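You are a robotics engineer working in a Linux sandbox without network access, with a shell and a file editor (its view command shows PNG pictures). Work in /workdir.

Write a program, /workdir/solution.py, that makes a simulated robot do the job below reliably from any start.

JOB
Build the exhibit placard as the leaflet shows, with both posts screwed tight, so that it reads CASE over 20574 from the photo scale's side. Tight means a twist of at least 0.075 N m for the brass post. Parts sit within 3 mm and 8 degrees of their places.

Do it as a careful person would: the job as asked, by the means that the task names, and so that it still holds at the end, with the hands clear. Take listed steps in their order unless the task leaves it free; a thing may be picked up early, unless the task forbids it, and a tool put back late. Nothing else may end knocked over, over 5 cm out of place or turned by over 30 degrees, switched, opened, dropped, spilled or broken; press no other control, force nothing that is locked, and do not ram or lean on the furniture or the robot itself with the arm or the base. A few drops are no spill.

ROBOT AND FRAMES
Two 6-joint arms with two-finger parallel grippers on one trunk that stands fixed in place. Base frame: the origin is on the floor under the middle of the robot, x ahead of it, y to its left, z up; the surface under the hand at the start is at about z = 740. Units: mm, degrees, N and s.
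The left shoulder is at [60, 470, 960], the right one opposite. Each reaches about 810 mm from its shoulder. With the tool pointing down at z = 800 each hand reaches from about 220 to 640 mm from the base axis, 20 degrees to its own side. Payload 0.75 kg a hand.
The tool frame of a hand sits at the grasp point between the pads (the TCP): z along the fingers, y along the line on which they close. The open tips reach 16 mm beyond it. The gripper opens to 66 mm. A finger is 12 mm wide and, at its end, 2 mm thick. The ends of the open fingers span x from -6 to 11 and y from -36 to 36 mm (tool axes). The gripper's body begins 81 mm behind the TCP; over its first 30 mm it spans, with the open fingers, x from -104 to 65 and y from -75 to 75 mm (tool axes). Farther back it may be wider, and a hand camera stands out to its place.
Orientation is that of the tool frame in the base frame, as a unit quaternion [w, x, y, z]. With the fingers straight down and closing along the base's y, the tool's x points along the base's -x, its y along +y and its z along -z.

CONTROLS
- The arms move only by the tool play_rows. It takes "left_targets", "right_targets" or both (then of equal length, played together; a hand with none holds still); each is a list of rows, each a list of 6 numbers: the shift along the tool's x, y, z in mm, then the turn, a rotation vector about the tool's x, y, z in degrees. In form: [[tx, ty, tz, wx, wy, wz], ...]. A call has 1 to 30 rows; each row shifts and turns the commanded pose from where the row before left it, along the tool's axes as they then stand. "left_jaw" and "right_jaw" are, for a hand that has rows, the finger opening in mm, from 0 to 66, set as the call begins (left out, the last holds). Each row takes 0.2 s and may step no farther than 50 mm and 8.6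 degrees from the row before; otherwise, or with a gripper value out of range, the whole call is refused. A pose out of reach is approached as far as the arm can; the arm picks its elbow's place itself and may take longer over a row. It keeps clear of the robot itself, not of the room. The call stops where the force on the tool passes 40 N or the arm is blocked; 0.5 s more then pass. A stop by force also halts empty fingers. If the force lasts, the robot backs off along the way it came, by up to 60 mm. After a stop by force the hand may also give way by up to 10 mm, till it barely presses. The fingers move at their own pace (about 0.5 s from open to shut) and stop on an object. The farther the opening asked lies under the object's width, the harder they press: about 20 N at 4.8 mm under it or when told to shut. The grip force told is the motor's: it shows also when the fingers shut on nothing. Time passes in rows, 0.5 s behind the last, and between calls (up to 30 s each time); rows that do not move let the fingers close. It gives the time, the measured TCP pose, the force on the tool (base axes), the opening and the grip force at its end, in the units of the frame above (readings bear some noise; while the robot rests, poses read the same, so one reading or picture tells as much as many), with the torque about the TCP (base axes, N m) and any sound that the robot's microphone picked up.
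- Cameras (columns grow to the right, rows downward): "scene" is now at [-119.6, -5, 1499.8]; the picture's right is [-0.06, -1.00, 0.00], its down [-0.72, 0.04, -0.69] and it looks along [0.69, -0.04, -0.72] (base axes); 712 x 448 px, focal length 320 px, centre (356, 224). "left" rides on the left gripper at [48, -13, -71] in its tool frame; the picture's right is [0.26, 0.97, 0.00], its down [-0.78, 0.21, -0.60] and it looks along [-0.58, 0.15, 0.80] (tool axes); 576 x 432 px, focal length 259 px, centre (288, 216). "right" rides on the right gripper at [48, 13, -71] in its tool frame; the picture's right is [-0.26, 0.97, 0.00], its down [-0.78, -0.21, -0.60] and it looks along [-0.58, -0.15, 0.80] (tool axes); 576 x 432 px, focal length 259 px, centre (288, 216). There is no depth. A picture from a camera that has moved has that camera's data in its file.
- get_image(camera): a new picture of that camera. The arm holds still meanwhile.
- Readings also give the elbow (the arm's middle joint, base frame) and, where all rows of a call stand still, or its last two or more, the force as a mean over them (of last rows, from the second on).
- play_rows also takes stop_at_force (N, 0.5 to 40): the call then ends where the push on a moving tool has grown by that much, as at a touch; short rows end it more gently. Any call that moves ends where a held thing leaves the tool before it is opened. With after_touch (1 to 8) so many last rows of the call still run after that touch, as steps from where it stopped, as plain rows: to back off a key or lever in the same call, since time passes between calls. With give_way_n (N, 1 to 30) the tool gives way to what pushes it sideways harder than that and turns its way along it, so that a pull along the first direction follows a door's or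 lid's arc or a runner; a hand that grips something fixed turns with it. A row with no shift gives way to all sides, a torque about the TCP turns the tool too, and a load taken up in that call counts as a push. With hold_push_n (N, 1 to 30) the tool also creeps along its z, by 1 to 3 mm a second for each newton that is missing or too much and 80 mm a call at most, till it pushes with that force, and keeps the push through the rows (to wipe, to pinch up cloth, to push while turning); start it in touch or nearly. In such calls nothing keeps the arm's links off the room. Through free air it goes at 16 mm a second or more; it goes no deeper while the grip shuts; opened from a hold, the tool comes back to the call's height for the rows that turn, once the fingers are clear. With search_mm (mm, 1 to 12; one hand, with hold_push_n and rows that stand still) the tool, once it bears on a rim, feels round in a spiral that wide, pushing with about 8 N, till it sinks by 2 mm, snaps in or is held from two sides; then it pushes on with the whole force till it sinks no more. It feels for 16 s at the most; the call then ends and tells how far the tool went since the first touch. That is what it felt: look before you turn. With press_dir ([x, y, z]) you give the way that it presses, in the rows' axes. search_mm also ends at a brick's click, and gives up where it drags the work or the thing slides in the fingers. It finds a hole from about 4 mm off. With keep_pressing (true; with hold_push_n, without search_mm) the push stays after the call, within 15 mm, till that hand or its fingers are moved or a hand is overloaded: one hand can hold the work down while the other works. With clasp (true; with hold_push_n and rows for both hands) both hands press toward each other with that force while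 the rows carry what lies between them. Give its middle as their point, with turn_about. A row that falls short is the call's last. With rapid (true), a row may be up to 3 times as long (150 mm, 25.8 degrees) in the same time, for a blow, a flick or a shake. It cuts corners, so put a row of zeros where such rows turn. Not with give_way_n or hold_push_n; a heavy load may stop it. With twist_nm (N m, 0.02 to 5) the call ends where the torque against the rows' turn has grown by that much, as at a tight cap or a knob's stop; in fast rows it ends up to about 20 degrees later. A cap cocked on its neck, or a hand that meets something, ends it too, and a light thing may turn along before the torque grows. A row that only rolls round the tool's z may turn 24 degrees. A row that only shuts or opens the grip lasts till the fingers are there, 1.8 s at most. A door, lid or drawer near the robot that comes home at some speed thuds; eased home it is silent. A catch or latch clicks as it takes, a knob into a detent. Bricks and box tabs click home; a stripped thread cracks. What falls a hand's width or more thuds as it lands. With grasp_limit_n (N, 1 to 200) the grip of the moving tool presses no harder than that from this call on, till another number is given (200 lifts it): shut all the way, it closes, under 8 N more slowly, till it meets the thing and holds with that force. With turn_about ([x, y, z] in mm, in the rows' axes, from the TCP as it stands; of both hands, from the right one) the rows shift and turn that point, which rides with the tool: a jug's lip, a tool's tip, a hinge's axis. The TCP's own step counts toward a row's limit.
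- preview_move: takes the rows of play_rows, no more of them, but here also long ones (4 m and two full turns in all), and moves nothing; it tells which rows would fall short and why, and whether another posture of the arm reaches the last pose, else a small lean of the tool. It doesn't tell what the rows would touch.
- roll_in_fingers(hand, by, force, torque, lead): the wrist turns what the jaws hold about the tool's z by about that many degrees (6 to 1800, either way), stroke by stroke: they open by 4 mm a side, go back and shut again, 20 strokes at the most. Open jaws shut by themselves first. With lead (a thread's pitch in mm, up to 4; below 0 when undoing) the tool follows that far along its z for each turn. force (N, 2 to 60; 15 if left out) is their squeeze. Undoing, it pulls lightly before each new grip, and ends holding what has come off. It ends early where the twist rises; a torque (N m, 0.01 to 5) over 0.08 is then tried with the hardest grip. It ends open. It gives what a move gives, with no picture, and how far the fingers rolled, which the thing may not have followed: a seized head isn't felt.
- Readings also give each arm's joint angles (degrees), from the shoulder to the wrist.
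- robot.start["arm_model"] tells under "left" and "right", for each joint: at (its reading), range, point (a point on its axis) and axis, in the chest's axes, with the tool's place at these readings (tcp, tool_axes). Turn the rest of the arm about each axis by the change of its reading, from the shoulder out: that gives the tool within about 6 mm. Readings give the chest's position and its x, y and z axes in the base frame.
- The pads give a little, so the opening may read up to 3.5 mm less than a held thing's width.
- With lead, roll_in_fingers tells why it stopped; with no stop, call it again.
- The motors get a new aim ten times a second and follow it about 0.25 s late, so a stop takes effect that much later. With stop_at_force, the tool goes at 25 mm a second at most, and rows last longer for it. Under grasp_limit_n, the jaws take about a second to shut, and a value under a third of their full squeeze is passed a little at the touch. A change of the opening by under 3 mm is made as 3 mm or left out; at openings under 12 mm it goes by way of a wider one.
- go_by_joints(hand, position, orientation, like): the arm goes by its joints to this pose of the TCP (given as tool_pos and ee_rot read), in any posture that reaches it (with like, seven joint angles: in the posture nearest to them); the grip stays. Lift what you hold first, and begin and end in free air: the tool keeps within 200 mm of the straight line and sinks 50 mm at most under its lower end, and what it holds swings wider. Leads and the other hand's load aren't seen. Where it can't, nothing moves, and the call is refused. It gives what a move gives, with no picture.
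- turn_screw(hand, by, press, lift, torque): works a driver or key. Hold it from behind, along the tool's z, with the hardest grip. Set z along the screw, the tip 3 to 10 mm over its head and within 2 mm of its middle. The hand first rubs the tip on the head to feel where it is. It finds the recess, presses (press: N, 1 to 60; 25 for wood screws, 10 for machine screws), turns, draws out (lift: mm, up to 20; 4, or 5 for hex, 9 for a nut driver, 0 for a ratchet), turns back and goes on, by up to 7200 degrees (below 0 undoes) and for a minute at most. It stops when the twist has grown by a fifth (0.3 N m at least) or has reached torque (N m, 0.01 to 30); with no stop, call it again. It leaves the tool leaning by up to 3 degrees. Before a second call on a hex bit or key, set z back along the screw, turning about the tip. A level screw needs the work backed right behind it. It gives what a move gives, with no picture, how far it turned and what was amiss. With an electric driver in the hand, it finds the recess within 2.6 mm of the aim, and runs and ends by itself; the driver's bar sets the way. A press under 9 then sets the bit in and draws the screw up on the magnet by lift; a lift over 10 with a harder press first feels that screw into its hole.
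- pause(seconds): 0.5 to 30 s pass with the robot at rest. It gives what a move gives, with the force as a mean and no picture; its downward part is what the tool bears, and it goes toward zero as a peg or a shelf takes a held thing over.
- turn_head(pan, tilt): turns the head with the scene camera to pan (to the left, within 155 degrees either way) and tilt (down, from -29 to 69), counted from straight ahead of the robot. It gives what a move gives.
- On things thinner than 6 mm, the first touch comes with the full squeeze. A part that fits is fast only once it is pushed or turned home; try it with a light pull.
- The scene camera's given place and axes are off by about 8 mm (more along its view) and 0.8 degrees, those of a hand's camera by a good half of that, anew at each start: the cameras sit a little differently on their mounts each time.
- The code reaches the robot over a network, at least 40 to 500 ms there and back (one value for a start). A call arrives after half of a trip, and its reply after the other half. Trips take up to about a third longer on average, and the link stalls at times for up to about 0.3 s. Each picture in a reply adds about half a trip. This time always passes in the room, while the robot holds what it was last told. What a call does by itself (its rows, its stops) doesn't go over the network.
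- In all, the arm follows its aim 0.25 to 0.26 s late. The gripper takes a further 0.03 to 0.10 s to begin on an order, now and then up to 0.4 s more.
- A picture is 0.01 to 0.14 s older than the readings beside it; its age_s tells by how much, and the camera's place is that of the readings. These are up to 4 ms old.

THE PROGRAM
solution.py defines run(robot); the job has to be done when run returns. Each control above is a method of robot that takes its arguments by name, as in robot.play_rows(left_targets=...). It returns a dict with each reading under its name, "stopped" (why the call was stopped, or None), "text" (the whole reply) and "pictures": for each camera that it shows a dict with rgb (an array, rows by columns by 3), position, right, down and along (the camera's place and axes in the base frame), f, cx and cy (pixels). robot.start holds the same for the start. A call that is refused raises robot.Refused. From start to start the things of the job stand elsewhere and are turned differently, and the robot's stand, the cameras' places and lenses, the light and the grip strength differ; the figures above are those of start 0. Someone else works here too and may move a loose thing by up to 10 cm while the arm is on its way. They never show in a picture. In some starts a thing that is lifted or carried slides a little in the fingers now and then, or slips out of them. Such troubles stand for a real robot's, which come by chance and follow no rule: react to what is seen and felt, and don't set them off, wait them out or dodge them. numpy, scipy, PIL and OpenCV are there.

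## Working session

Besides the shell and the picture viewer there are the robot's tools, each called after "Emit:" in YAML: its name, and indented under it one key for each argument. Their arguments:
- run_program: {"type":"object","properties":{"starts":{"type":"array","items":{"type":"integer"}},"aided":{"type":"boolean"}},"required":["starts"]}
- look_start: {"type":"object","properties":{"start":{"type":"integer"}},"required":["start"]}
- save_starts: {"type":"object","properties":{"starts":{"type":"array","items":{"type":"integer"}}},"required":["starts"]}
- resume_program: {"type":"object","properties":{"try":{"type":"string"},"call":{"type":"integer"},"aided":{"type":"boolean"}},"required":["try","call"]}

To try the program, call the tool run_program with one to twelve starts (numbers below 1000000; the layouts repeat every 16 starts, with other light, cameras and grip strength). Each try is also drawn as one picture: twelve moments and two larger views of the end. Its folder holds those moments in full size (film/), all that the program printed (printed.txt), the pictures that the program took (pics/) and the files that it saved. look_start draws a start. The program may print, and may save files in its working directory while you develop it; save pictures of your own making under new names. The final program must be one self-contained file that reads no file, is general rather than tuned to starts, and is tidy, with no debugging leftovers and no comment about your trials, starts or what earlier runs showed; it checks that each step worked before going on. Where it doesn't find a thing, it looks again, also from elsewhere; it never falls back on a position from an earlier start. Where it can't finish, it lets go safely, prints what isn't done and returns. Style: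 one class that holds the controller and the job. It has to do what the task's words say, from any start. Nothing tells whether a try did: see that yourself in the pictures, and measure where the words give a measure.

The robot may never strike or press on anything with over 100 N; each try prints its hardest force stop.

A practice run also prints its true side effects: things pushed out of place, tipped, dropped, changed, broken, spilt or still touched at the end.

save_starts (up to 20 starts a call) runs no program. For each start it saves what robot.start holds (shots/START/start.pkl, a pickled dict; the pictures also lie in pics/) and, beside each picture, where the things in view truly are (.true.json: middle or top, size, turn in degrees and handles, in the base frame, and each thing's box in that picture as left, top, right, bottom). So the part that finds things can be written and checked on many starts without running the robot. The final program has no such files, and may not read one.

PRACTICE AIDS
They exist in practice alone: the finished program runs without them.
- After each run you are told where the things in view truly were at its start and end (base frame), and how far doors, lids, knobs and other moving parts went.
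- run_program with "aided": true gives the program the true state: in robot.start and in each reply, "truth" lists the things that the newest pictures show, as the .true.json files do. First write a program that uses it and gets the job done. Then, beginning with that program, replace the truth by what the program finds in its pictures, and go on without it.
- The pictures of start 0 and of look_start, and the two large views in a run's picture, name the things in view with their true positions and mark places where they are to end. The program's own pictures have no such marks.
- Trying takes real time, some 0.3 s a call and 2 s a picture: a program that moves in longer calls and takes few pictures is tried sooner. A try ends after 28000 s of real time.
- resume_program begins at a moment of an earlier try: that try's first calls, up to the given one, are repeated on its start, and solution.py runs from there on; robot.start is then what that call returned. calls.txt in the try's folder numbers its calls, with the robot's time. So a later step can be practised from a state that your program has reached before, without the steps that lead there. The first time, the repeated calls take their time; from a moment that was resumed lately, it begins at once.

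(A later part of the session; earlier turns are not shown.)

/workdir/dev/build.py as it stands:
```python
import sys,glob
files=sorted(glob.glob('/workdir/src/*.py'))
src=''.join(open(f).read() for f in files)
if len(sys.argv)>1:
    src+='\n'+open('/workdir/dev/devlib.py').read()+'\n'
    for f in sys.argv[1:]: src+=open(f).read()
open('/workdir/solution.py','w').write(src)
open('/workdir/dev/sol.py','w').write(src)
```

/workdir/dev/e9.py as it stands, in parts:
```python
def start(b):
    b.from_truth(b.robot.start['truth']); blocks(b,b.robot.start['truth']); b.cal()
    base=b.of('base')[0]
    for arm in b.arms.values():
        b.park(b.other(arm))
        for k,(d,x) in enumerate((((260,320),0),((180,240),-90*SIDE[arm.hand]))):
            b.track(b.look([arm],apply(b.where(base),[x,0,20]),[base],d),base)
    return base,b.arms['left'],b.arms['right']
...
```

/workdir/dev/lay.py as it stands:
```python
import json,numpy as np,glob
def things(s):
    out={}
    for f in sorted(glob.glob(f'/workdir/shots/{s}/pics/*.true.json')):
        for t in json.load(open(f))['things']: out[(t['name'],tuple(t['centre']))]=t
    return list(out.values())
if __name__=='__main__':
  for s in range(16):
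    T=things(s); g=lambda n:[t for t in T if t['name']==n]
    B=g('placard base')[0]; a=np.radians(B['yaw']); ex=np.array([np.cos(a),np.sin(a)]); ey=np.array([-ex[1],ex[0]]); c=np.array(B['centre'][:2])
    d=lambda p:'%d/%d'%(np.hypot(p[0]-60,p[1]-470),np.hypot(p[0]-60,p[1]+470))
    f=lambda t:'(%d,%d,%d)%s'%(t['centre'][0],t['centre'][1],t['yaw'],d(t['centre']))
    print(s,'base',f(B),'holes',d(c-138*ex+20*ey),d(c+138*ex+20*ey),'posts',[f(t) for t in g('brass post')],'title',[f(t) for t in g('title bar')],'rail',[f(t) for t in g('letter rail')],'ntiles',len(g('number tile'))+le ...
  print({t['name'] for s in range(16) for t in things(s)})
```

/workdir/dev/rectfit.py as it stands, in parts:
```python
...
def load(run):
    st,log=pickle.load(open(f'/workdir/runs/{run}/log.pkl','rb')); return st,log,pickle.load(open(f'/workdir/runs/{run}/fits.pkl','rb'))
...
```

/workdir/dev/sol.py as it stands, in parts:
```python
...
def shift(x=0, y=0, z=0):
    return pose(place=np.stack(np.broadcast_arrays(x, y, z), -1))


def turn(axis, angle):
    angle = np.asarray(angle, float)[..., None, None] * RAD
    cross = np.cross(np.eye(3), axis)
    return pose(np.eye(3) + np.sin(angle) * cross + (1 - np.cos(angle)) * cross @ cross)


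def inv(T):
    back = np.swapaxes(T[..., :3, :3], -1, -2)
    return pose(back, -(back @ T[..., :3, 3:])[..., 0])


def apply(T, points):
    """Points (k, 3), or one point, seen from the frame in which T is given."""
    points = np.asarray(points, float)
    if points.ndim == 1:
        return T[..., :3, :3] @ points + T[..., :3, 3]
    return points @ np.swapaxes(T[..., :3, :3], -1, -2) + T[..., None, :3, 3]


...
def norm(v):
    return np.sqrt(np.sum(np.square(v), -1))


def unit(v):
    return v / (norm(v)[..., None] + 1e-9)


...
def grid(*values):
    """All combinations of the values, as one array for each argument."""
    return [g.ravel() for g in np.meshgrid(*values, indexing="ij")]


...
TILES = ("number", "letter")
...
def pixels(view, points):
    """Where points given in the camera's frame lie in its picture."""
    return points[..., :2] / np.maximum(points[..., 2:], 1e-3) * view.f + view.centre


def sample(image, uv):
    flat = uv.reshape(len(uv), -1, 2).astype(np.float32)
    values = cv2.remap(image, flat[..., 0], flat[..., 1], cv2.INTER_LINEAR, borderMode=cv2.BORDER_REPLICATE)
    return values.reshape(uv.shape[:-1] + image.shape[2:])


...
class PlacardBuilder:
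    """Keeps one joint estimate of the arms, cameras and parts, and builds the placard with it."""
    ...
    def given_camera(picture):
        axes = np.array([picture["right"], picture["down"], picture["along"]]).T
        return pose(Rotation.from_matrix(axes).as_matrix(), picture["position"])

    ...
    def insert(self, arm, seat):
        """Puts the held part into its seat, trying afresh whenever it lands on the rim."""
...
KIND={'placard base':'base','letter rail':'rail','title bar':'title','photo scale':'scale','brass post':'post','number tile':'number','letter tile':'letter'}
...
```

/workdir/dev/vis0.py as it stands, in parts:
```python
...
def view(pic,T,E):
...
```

```bash
cd /workdir && python3 dev/build.py dev/none.py && cat > dev/col.py <<'E'
import sys,pickle,json; sys.path.insert(0,'/workdir/dev')
from sol import *
import collections
S=list(range(16))+list(range(100,120))
out=collections.defaultdict(list); pos=collections.defaultdict(list)
for n in S:
    st=pickle.load(open(f'/workdir/shots/{n}/start.pkl','rb')); p=st['pictures']['scene']; im=p['rgb'].astype(np.float32)
    C=PlacardBuilder.given_camera(p); view=Record(f=p['f'],centre=np.array([p['cx'],p['cy']])-.5)
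    g=np.stack(grid(np.arange(260,680,10),np.arange(-450,550,10),[740]),-1); tab=np.median(sample(im,pixels(view,apply(inv(C),g))[None])[0],0)
    out['table'].append(np.log(tab+10))
    for t in json.load(open(f'/workdir/shots/{n}/pics/000_scene.true.json'))['things']:
        pos[t['name']].append(t['centre'][:2]+[t['yaw']])
        T=shift(*t['centre'])@turn(Z,t['yaw']); h=np.array(t['size'])/2
        uv=pixels(view,apply(inv(C)@T,np.stack(grid([-1,1],[-1,1],[-1,1]),-1)*h)); d=(np.array(t['box'][:2])+t['box'][2:])/2-.5-(uv.min(0)+uv.max(0))/2
        if norm(d)>12: continue
        pts=np.random.uniform(-.6,.6,(200,3))*h*([.3,.3,1] if 'post' in t['name'] and 'block' not in t['name'] else 1)
        c=sample(im,(pixels(view,apply(inv(C)@T,pts))+d)[None])[0]
        out[t['name']].append(np.median(np.log(c+10)-np.log(tab+10),0))
for k,v in out.items():
    v=np.array(v); f=np.c_[v.mean(1),v[:,0]-v[:,1],v[:,1]-v[:,2]]
    P=np.array(pos[k]) if k in pos else np.zeros((1,3))
    print('%-18s n%3d'%(k,len(v)),'L',np.percentile(f[:,0],[3,50,97]),'R-G',np.percentile(f[:,1],[3,50,97]),'G-B',np.percentile(f[:,2],[3,50,97]),'x',P[:,0].min(),P[:,0].max(),'y',P[:,1].min(),P[:,1].max())
ims=[]
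for n in (1,2,4,5,7,9):
    st=pickle.load(open(f'/workdir/shots/{n}/start.pkl','rb')); p=st['pictures']['scene']; C=PlacardBuilder.given_camera(p); view=Record(f=p['f'],centre=np.array([p['cx'],p['cy']])-.5)
    u,v=pixels(view,apply(inv(C),np.array([480,40,740.]))).astype(int)
    im=np.pad(p['rgb'],((100,100),(200,200),(0,0)))[v+100-85:v+100+75,u+200-220:u+200+220,::-1]; ims.append(cv2.resize(im,None,fx=2,fy=2,interpolation=cv2.INTER_CUBIC))
cv2.imwrite('/workdir/v/a.png',np.vstack([np.hstack(ims[i:i+2]) for i in (0,2,4)]))
E
rm -f v/*.png; python3 dev/col.py
```

```text
Traceback (most recent call last):
  File "/workdir/dev/col.py", line 14, in <module>
    uv=pixels(view,apply(inv(C)@T,np.stack(grid([-1,1],[-1,1],[-1,1]),-1)*h)); d=(np.array(t['box'][:2])+t['box'][2:])/2-.5-(uv.min(0)+uv.max(0))/2
                                                                                           ~^^^^^^^
KeyError: 'box'
```

View /workdir/v/a.png

```text
The path /workdir/v/a.png does not exist. Please provide a valid path.
```

```bash
cd /workdir && sed -i "s/        T=shift(\*t\['centre'\])/        if 'box' not in t: continue\n&/" dev/col.py && python3 dev/col.py
```

```text
table              n 36 L [3.95 4.21 4.53] R-G [0.25 0.3  0.37] G-B [0.18 0.25 0.31] x 0.0 0.0 y 0.0 0.0
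placard base       n 36 L [-0.24 -0.17 -0.12] R-G [-0.33 -0.3  -0.26] G-B [-0.44 -0.39 -0.3 ] x 418.0 527.0 y -105.0 85.0
number tile        n174 L [-0.03  0.44  1.02] R-G [-0.28 -0.23 -0.17] G-B [-0.22 -0.16 -0.09] x 235.0 690.0 y -131.0 535.0
letter tile        n143 L [-0.51 -0.01  0.49] R-G [-0.13 -0.02  0.04] G-B [0.56 0.94 1.36] x 244.0 735.0 y -103.0 531.0
letter rail        n 36 L [-1.07 -0.64 -0.44] R-G [-0.38 -0.34 -0.31] G-B [-0.58 -0.49 -0.41] x 261.0 374.0 y -120.0 92.0
title bar          n 36 L [-0.52  0.11  0.32] R-G [-0.28 -0.13 -0.05] G-B [-0.41 -0.26 -0.2 ] x 521.0 637.0 y -262.0 130.0
photo scale        n 36 L [0.42 0.58 0.74] R-G [-0.29 -0.26 -0.23] G-B [-0.22 -0.18 -0.16] x 280.0 462.0 y -442.0 -232.0
brass post         n 65 L [-0.42 -0.25  0.04] R-G [-0.03  0.04  0.08] G-B [0.24 0.44 0.59] x 406.0 634.0 y -389.0 -144.0
tile block         n 32 L [0.32 0.43 0.53] R-G [-0.06 -0.    0.03] G-B [0.16 0.18 0.2 ] x 400.0 450.0 y 215.0 365.0
post block         n  4 L [-0.42 -0.08  0.16] R-G [-0.19 -0.04  0.  ] G-B [-0.09  0.06  0.19] x 473.0 597.0 y -262.0 -196.0
```

View /workdir/v/a.png

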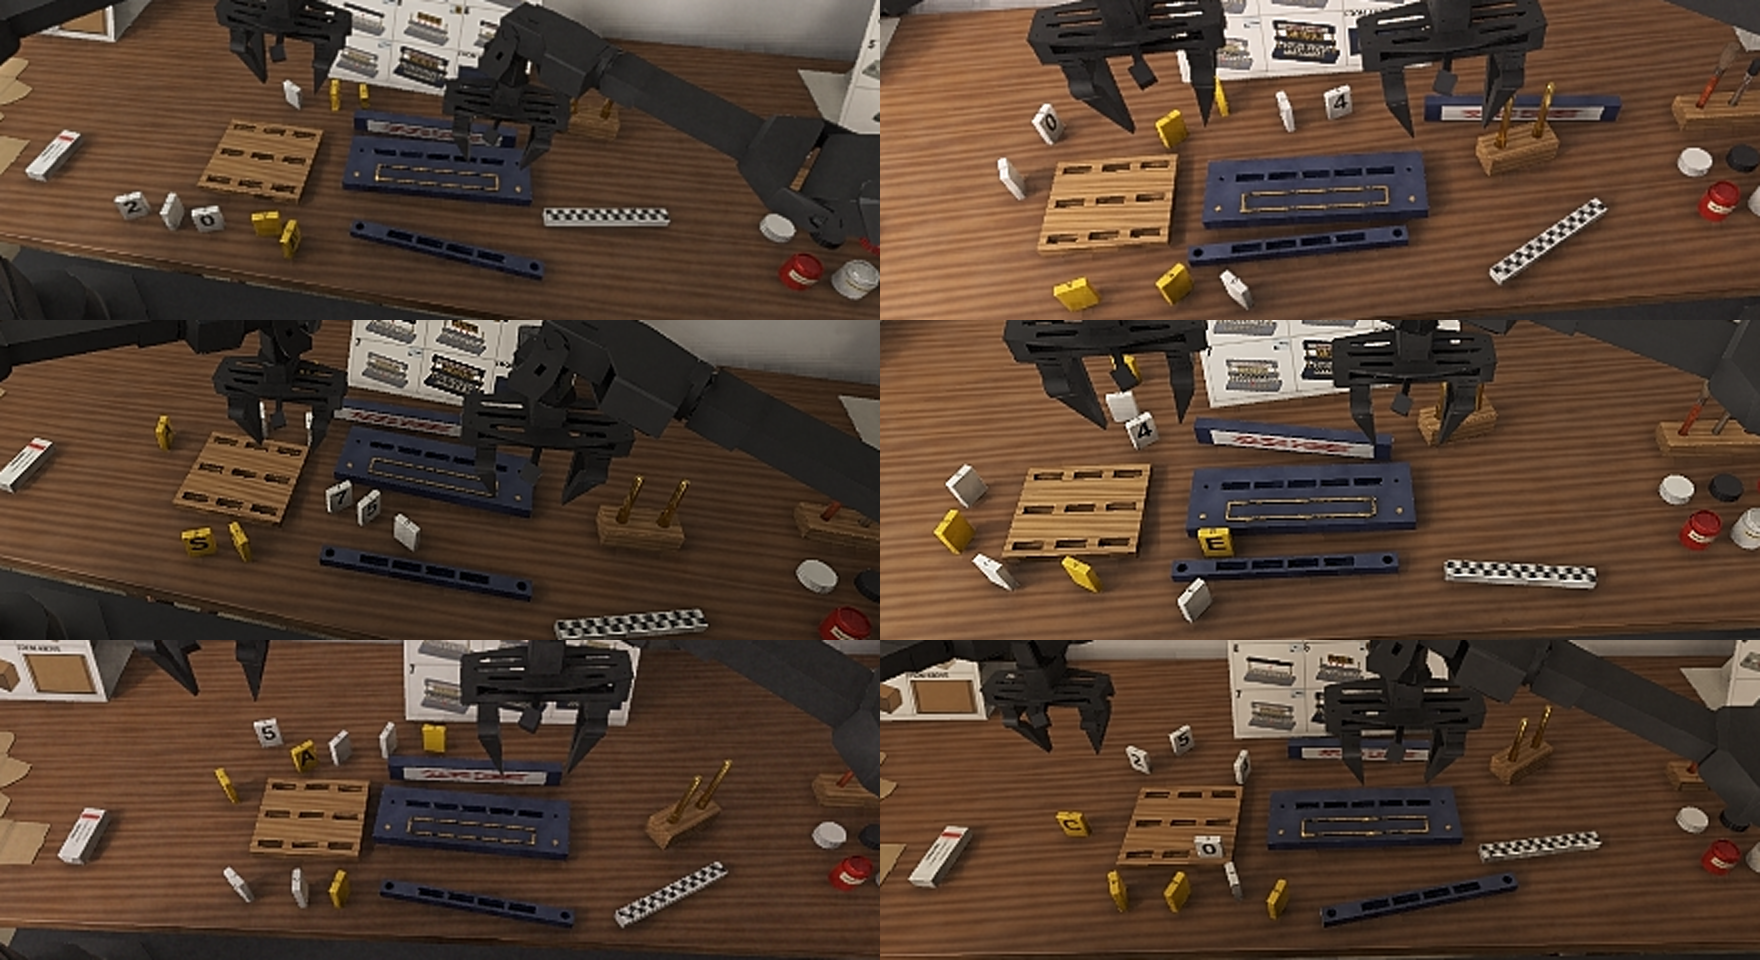

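```bash
cd /workdir && ls runs | tr '\n' ' ' && cat > dev/gl.py <<'E'
import sys,pickle,glob; sys.path.insert(0,'/workdir/dev')
from sol import *
F=[];Tp=[]
for d in sys.argv[1:]:
    st,log=pickle.load(open(f'/workdir/runs/{d}/log.pkl','rb')); fits=pickle.load(open(f'/workdir/runs/{d}/fits.pkl','rb'))
    for f in fits:
        if f.get('kind') in TILES and f['share']>.8:
            name,a,r=log[f['n']-1]; im=r['pictures'][a['camera']]['rgb']; v=Record(f=f['f'],centre=f['centre']); T=f['T']; e=inv(T)[:3,3]
            s=np.sign(e[1]); x,z=np.meshgrid(np.arange(-20,20,.5)+.25,np.arange(50,0,-.5)-.25)
            q=abs(unit(e-[0,0,25])[1])/norm(e-[0,0,25])*259
            F.append((q,sample(im,pixels(v,apply(T,np.stack([-s*x,0*x+6*s,z],-1))))))
            x,y=np.meshgrid(np.arange(-8,8,.2)+.1,np.arange(6,-6,-.2)-.1)
            q=abs(unit(e-[0,0,50])[2])/norm(e-[0,0,50])*259
            Tp.append((q,sample(im,pixels(v,apply(T,np.stack([x,y,0*x+50],-1))))))
print(len(F))
F.sort(key=lambda a:-a[0]); Tp.sort(key=lambda a:-a[0]); print(F[0][0],F[35][0],Tp[0][0],Tp[35][0])
rows=[np.hstack([f for _,f in L[i:i+12]]) for L in (F,Tp) for i in (0,12,24)]
cv2.imwrite('/workdir/v/a.png',np.vstack(rows)[:,:,::-1])
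E
python3 dev/gl.py $(ls runs | grep ^015)
```

```text
002_start1 003_start0 004_start0 005_start0 005_start12 005_start3 005_start6 006_start0 006_start3 007_start3 008_start0 009_start0 010_start0 010_start12 010_start7 011_start12 011_start13 012_start13 013_start0 013_start12 014_start0 014_start12 014_start7 015_start0 015_start3 015_start7 015_start8 016_start0 016_start10 016_start15 016_start2 016_start7 016_start8 017_start0 017_start10 017_start15 017_start2 91
0.8849545690894354 0.3377129760963781 2.714769844998434 2.306478944139441
```

View /workdir/v/a.png

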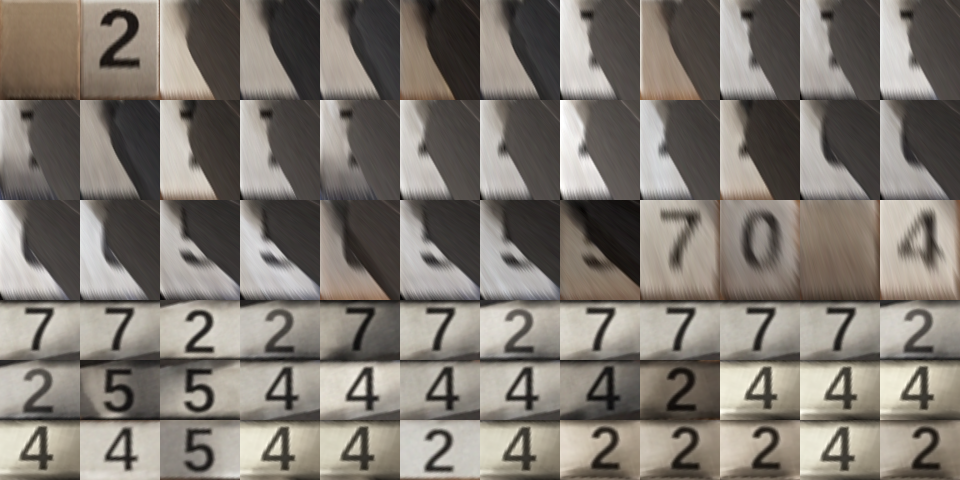

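```bash
cd /workdir && cat > dev/lf.py <<'E'
import sys,pickle,json,glob; sys.path.insert(0,'/workdir/dev')
from sol import *
from lay import things
ims=[]
L={}
for n in list(range(16))+list(range(100,120)):
    for t in things(n):
        if 'leaflet' in t['name'] or 'sheet' in t['name']: L.setdefault(n,[]).append(t)
print({k:[(t['name'],t['centre'],t['size'],t['yaw']) for t in v] for k,v in list(L.items())[:3]}, {t['name'] for n in range(16) for t in things(n)})
B=[]
for n in list(range(16))+list(range(100,120)):
    st=pickle.load(open(f'/workdir/shots/{n}/start.pkl','rb')); p=st['pictures']['left']
    t=[t for t in things(n) if t['name']=='tile block']
    if not t: continue
    t=t[0]; C=PlacardBuilder.given_camera(p); view=Record(f=p['f'],centre=np.array([p['cx'],p['cy']])-.5)
    x,y=np.meshgrid(np.arange(-120,120,.8),np.arange(120,-120,-.8)); uv=pixels(view,apply(inv(C)@shift(*t['centre'][:2],756)@turn(Z,t['yaw']),np.stack([x,y,0*x],-1)))
    if uv.min()>0 and uv[...,0].max()<576 and uv[...,1].max()<432 and len(B)<3: B.append(sample(p['rgb'],uv))
for n in (2,7,9):
    st=pickle.load(open(f'/workdir/shots/{n}/start.pkl','rb')); p=st['pictures']['scene']; C=PlacardBuilder.given_camera(p); view=Record(f=p['f'],centre=np.array([p['cx'],p['cy']])-.5)
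    u,v=pixels(view,apply(inv(C),np.array([750,40,860.]))).astype(int)
    ims.append(cv2.resize(np.pad(p['rgb'],((100,100),(200,200),(0,0)))[v+100-75:v+100+75,u+200-100:u+200+100],None,fx=2,fy=2,interpolation=cv2.INTER_CUBIC))
W=np.zeros((600,1200,3),np.uint8); W[:300]=np.hstack(ims); W[300:,:300*len(B)]=np.hstack(B)
cv2.imwrite('/workdir/v/a.png',W[:,:,::-1])
E
python3 dev/lf.py; grep -h -i "leaflet" runs/*/printed.txt runs/*/notes.txt 2>/dev/null | head -3 | cut -c1-300; ls runs/017_start0
```

```text
{} {'brass post', 'number tile', 'post block', 'placard base', 'letter tile', 'photo scale', 'letter rail', 'tile block', 'title bar'}
calls.txt
film
film.png
fits.pkl
log.pkl
notes.txt
pics
printed.txt
solution.py
```

View /workdir/v/a.png

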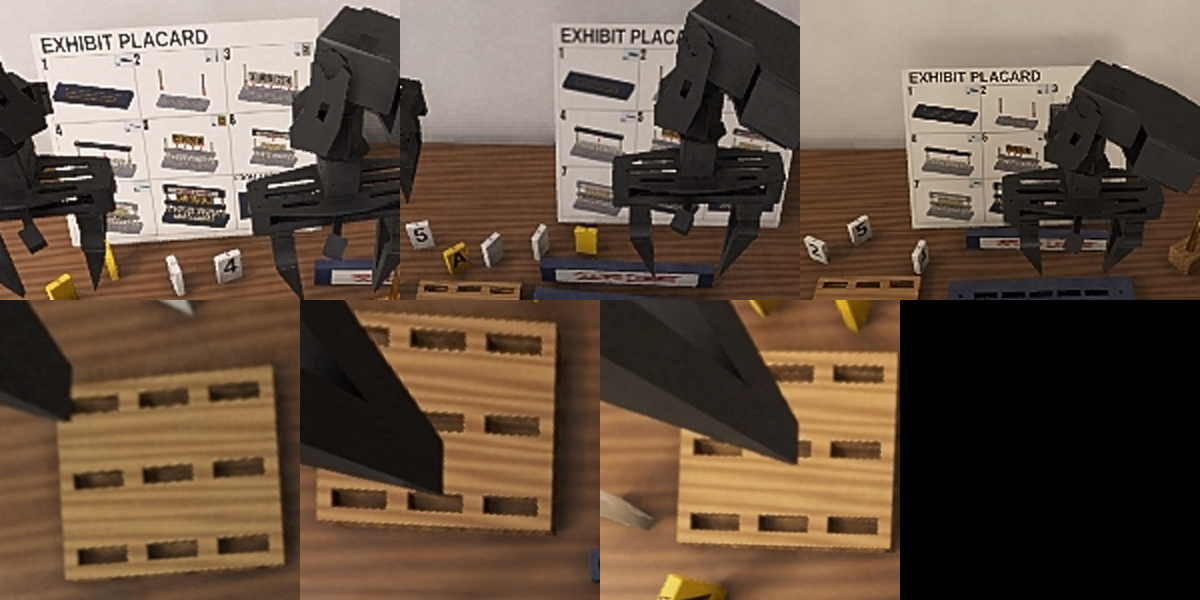

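```bash
cd /workdir && cat > /tmp/lf2.py <<'E'
import sys,pickle; sys.path.insert(0,'/workdir/dev')
from sol import *
for n,pts in ((7,[(155,25,1005),(158,220,740),(383,228,740)]),(2,[(31,35,1005),(318,17,1005),(72,247,740)]),(9,[(102,69,1005),(112,228,740)])):
    p=pickle.load(open(f'/workdir/shots/{n}/start.pkl','rb'))['pictures']['scene']; C=PlacardBuilder.given_camera(p); view=Record(f=p['f'],centre=np.array([p['cx'],p['cy']])-.5)
    u,v=pixels(view,apply(inv(C),np.array([750,40,860.]))).astype(int)
    for a,b,z in pts:
        r=C[:3,:3]@np.r_[(np.array([u-100+a/2,v-75+b/2])-.5-view.centre)/view.f,1]; print(n,C[:3,3]+r*(z-C[2,3])/r[2])
st,log=pickle.load(open('/workdir/runs/017_start2/log.pkl','rb'))
print({t['name'] for t in st['truth']})
print([t for c in log for t in c[2].get('truth',[]) if 'leaf' in t['name']][:2])
E
python3 /tmp/lf2.py; head -c 1500 runs/017_start2/printed.txt
```

```text
7 [ 857.59  121.16 1005.  ]
7 [712.29 123.29 740.  ]
7 [ 709.68 -315.    740.  ]
2 [ 824.69  265.11 1005.  ]
2 [ 841.55 -145.74 1005.  ]
2 [687.17 269.09 740.  ]
9 [ 811.11  217.73 1005.  ]
9 [668.29 219.27 740.  ]
{'brass post', 'letter rail', 'placard base', 'photo scale', 'title bar', 'letter tile', 'number tile', 'tile block'}
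[{'name': 'leaflet', 'centre': [797.0, 74.0, 873.0], 'size': [420.0, 193.0, 265.0], 'yaw': -90.0, 'tilt': 0, 'foot_top_z': [740.0, 1005.0]}, {'name': 'leaflet', 'centre': [797.0, 74.0, 873.0], 'size': [420.0, 193.0, 265.0], 'yaw': -90.0, 'tilt': 0, 'foot_top_z': [740.0, 1005.0]}]
raise Setback("the %s can't be brought within reach" % part.kind)
RuntimeError: the scale can't be brought within reach
```

```bash
cd /workdir && cat > /tmp/cl.py <<'E'
import sys,pickle,glob,collections; sys.path.insert(0,'/workdir/dev')
from sol import *
D=collections.defaultdict(dict)
for d in sorted(glob.glob('/workdir/runs/*/log.pkl')):
    try: st,log=pickle.load(open(d,'rb'))
    except Exception: continue
    s=int(d.split('start')[1].split('/')[0])
    for c in log:
        if isinstance(c,tuple) and isinstance(c[2],dict):
            for t in c[2].get('truth',[]):
                if t['name'] not in KIND and 'block' not in t['name']: D[t['name']][(s,round(t['centre'][1]/40))]=t
for k,v in D.items():
    print(k,[ (s,*map(int,t['centre'][:2]),int(t['yaw'])) for (s,_),t in list(v.items())[:9]],list(v.values())[0]['size'])
E
python3 /tmp/cl.py; grep -v "track" runs/017_start2/notes.txt | tail -22 | cut -c1-200; grep "track . scale" runs/017_start2/notes.txt | cut -c1-150 | head -20
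```

```text
powder jar [(0, 365, -555, -90), (12, 365, -605, -90), (3, 365, -605, -90), (6, 365, -605, -90), (7, 365, -605, -90), (8, 365, -505, -90), (10, 365, -505, -90), (10, 365, -580, -90), (15, 365, -655, -90)] [42.0, 42.0, 46.0]
powder brush [(0, 545, -588, -90), (12, 545, -638, -90), (6, 545, -638, -90), (3, 545, -638, -90), (2, 545, -538, -90), (8, 545, -538, -90)] [24.0, 24.0, 134.0]
swab carton [(12, 395, 640, -6), (3, 395, 640, -6), (6, 395, 640, -6), (7, 395, 640, -6), (0, 395, 690, -6), (10, 395, 740, -6), (15, 395, 590, -6)] [100.0, 36.0, 20.0]
leaflet [(12, 779, -47, -102), (6, 782, 3, -86), (3, 796, -102, -90), (8, 781, 64, -82), (10, 779, 132, -87), (15, 749, -80, -94), (0, 803, -31, -88), (2, 797, 74, -90)] [420.0, 193.0, 265.0]
jar lid [(3, 450, -605, -90)] [44.0, 44.0, 15.0]
409    truth [462.0, 65.0, 815.0] yaw -92.0 tilt 1 [806.0, 824.0] est [462.27  64.16 816.21] -92 0
409 PECK rail 1.7 aim [0. 0.] hover [ 0.87  0.06 87.58] seen [ 0.57  0.75  1.23 -0.09 -0.18 -0.18] F [ 0.2 -0.6  7.7]
413    truth [462.0, 65.0, 815.0] yaw -92.0 tilt 0 [806.0, 824.0] est [461.99  64.57 816.04] -92 0
413 PUT rail [ 0.29  0.51  1.06  0.03 -0.01 -0.18]
443    truth [462.0, 64.0, 884.0] yaw -91.0 tilt 0 [866.0, 902.0] est [462.04  67.38 884.52] -92 0
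443 PECK title 0.8 aim [0. 0.] hover [ 0.2  -0.29 24.58] seen [-2.07  0.34  0.53  0.15  0.12  0.02] F [-0.1  1.2  6.3]
447    truth [463.0, 64.0, 884.0] yaw -92.0 tilt 0 [866.0, 902.0] est [462.54  67.6  884.32] -92 1
447 PUT title [-2.14  0.64  0.33 -0.35 -0.38 -0.16]
514 Traceback (most recent call last):
  File "solution.py", line 1318, in guarded
    try: f(b)
         ~^^^
  File "solution.py", line 1375, in exp
    scale=b.of('scale')[0]; seat=S(base,0,FRAME,PLATE,4); b.lay_scale(scale,seat); tr(b,scale); b.say('PUT scale',b.offset(scale,seat)); tr(b,base)
                                                          ~~~~~~~~~~~^^^^^^^^^^^^
  File "solution.py", line 1254, in lay_scale
    arm = self.fetch(scale, tilted)
  File "solution.py", line 1148, in fetch
    raise Setback("the %s can't be brought within reach" % part.kind)
RuntimeError: the scale can't be brought within reach

514 cpu 41.11 clock 924.2
449    track r scale 12 True  0.97 n107 s1 [-1.2 -1.  -0.4 -0.1  0.   0.3]
451    track r scale 12 True  0.96 n102 s1 [-0.8 -0.1 -0.6  0.  -0.1  0.1]
455    track r scale 12 True  0.88 n77 s1 [-0.7 -0.1 -0.3 -0.1 -0.1 -0. ] 0.93 n79 s1 [ 6.9 -0.  -0.4  0.  -0.4 -0.1]
457    track r scale 12 True STRAYED 0.84 n76 s0 [-0.2 -0.   0.1 -0.   0.1 -0. ] 0.95 n73 s10 [18.9  0.   0.   0.1 -0.1 -0. ]
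464    track r scale 12 True  0.96 n104 s0 [ 1.1  0.2 -0.5  0.  -0.1 -0.1]
466    track r scale 12 True  0.96 n104 s1 [-0.6  0.1 -0.7 -0.  -0.   0.1]
471    track r scale 12 True  0.87 n77 s0 [-0.2 -0.1  0.  -0.   0.  -0.1] 0.87 n77 s0 [-0.5 -0.1  0.  -0.  -0.1 -0.1]
474    track r scale 12 True  0.96 n85 s0 [ 0.1 -0.   0.1  0.  -0.  -0. ]
482    track r scale 12 True STRAYED 0.85 n92 s0 [0.4 0.6 0.  0.  0.  0. ] 0.99 n96 s5 [-16.7   0.5  -0.   -0.    0.2   0. ]
484    track r scale 12 True  0.97 n105 s0 [ 0.4  0.2 -0.1 -0.   0.  -0. ]
490    track r scale 12 True  0.97 n86 s0 [ 0.5  0.1 -0.3  0.1 -0.2 -0.1]
492    track r scale 12 True  0.90 n81 s0 [-0.  -0.   0.1 -0.1 -0.2 -0. ] 0.90 n81 s0 [-0.2 -0.   0.1 -0.1 -0.2 -0. ]
500    track r scale 12 True  1.00 n110 s1 [-0.7 -0.2  1.1  0.   0.1  0. ]
502    track r scale 12 True  0.99 n106 s1 [-0.5  0.  -0.4 -0.   0.  -0. ]
506    track r scale 12 True  0.97 n85 s1 [-1.  -0.2 -0.3 -0.2  0.4  0.1]
509    track r scale 12 True  1.00 n88 s0 [-0.2 -0.  -0.  -0.1 -0.1 -0. ]
```

```bash
cd /workdir && cat > /tmp/top.py <<'E'
import sys,pickle; sys.path.insert(0,'/workdir/dev')
from sol import *
ims=[]
for n in list(range(16)):
    p=pickle.load(open(f'/workdir/shots/{n}/start.pkl','rb'))['pictures']['scene']; C=PlacardBuilder.given_camera(p); view=Record(f=p['f'],centre=np.array([p['cx'],p['cy']])-.5)
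    y,x=np.meshgrid(np.arange(-300,-750,-2.5),np.arange(850,200,-2.5)); im=sample(p['rgb'],pixels(view,apply(inv(C),np.stack([x,y,0*x+740],-1)))).copy()
    for yy in(-400,-500,-600): im[::4,int((-300-yy)/2.5)]=(0,255,0)
    for xx in(300,400,500,600): im[int((850-xx)/2.5),::4]=(0,255,0)
    ims.append(im)
cv2.imwrite('/workdir/v/a.png',np.vstack([np.hstack(ims[:8]),np.hstack(ims[8:])])[:,:,::-1])
E
python3 /tmp/top.py
```

```text
(no output)
```

View /workdir/v/a.png

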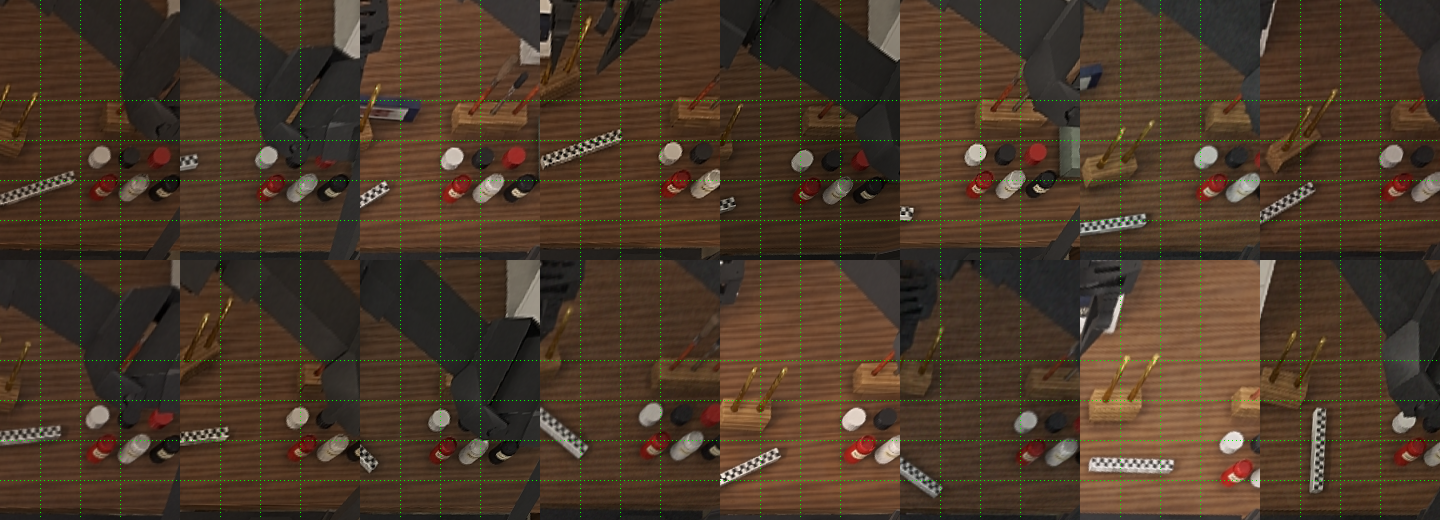

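```bash
cd /workdir && cat > /tmp/sc.py <<'E'
import sys,pickle,glob; sys.path.insert(0,'/workdir/dev')
from sol import *
d='017_start2'; st,log=pickle.load(open(f'/workdir/runs/{d}/log.pkl','rb')); fits=pickle.load(open(f'/workdir/runs/{d}/fits.pkl','rb')); R=[];I=[]
for f in fits:
    if f.get('kind')=='scale' and f['n'] in (449,464,482,500):
        name,a,r=log[f['n']-1]; im=r['pictures'][a['camera']]['rgb']; v=Record(f=f['f'],centre=f['centre']); T=f['T']
        x,y=np.meshgrid(np.arange(-120,120,.2)+.1,np.arange(16,-16,-.2)-.1)
        o=sample(im,pixels(v,apply(T,np.stack([x,y,0*x+16],-1)))).copy(); o[::8,100::50]=(0,255,0); o[[20,80,140],::8]=(0,255,0); R.append(o)
        I.append(im[::-1,::-1])
W=np.vstack(R[:2]); W2=np.zeros((432,1200,3),np.uint8); W2[:,:1152]=np.hstack([I[0],log[456][2]['pictures']['right']['rgb'][::-1,::-1]])
cv2.imwrite('/workdir/v/a.png',np.vstack([W,W2])[:,:,::-1])
E
python3 /tmp/sc.py
```

```text
(no output)
```

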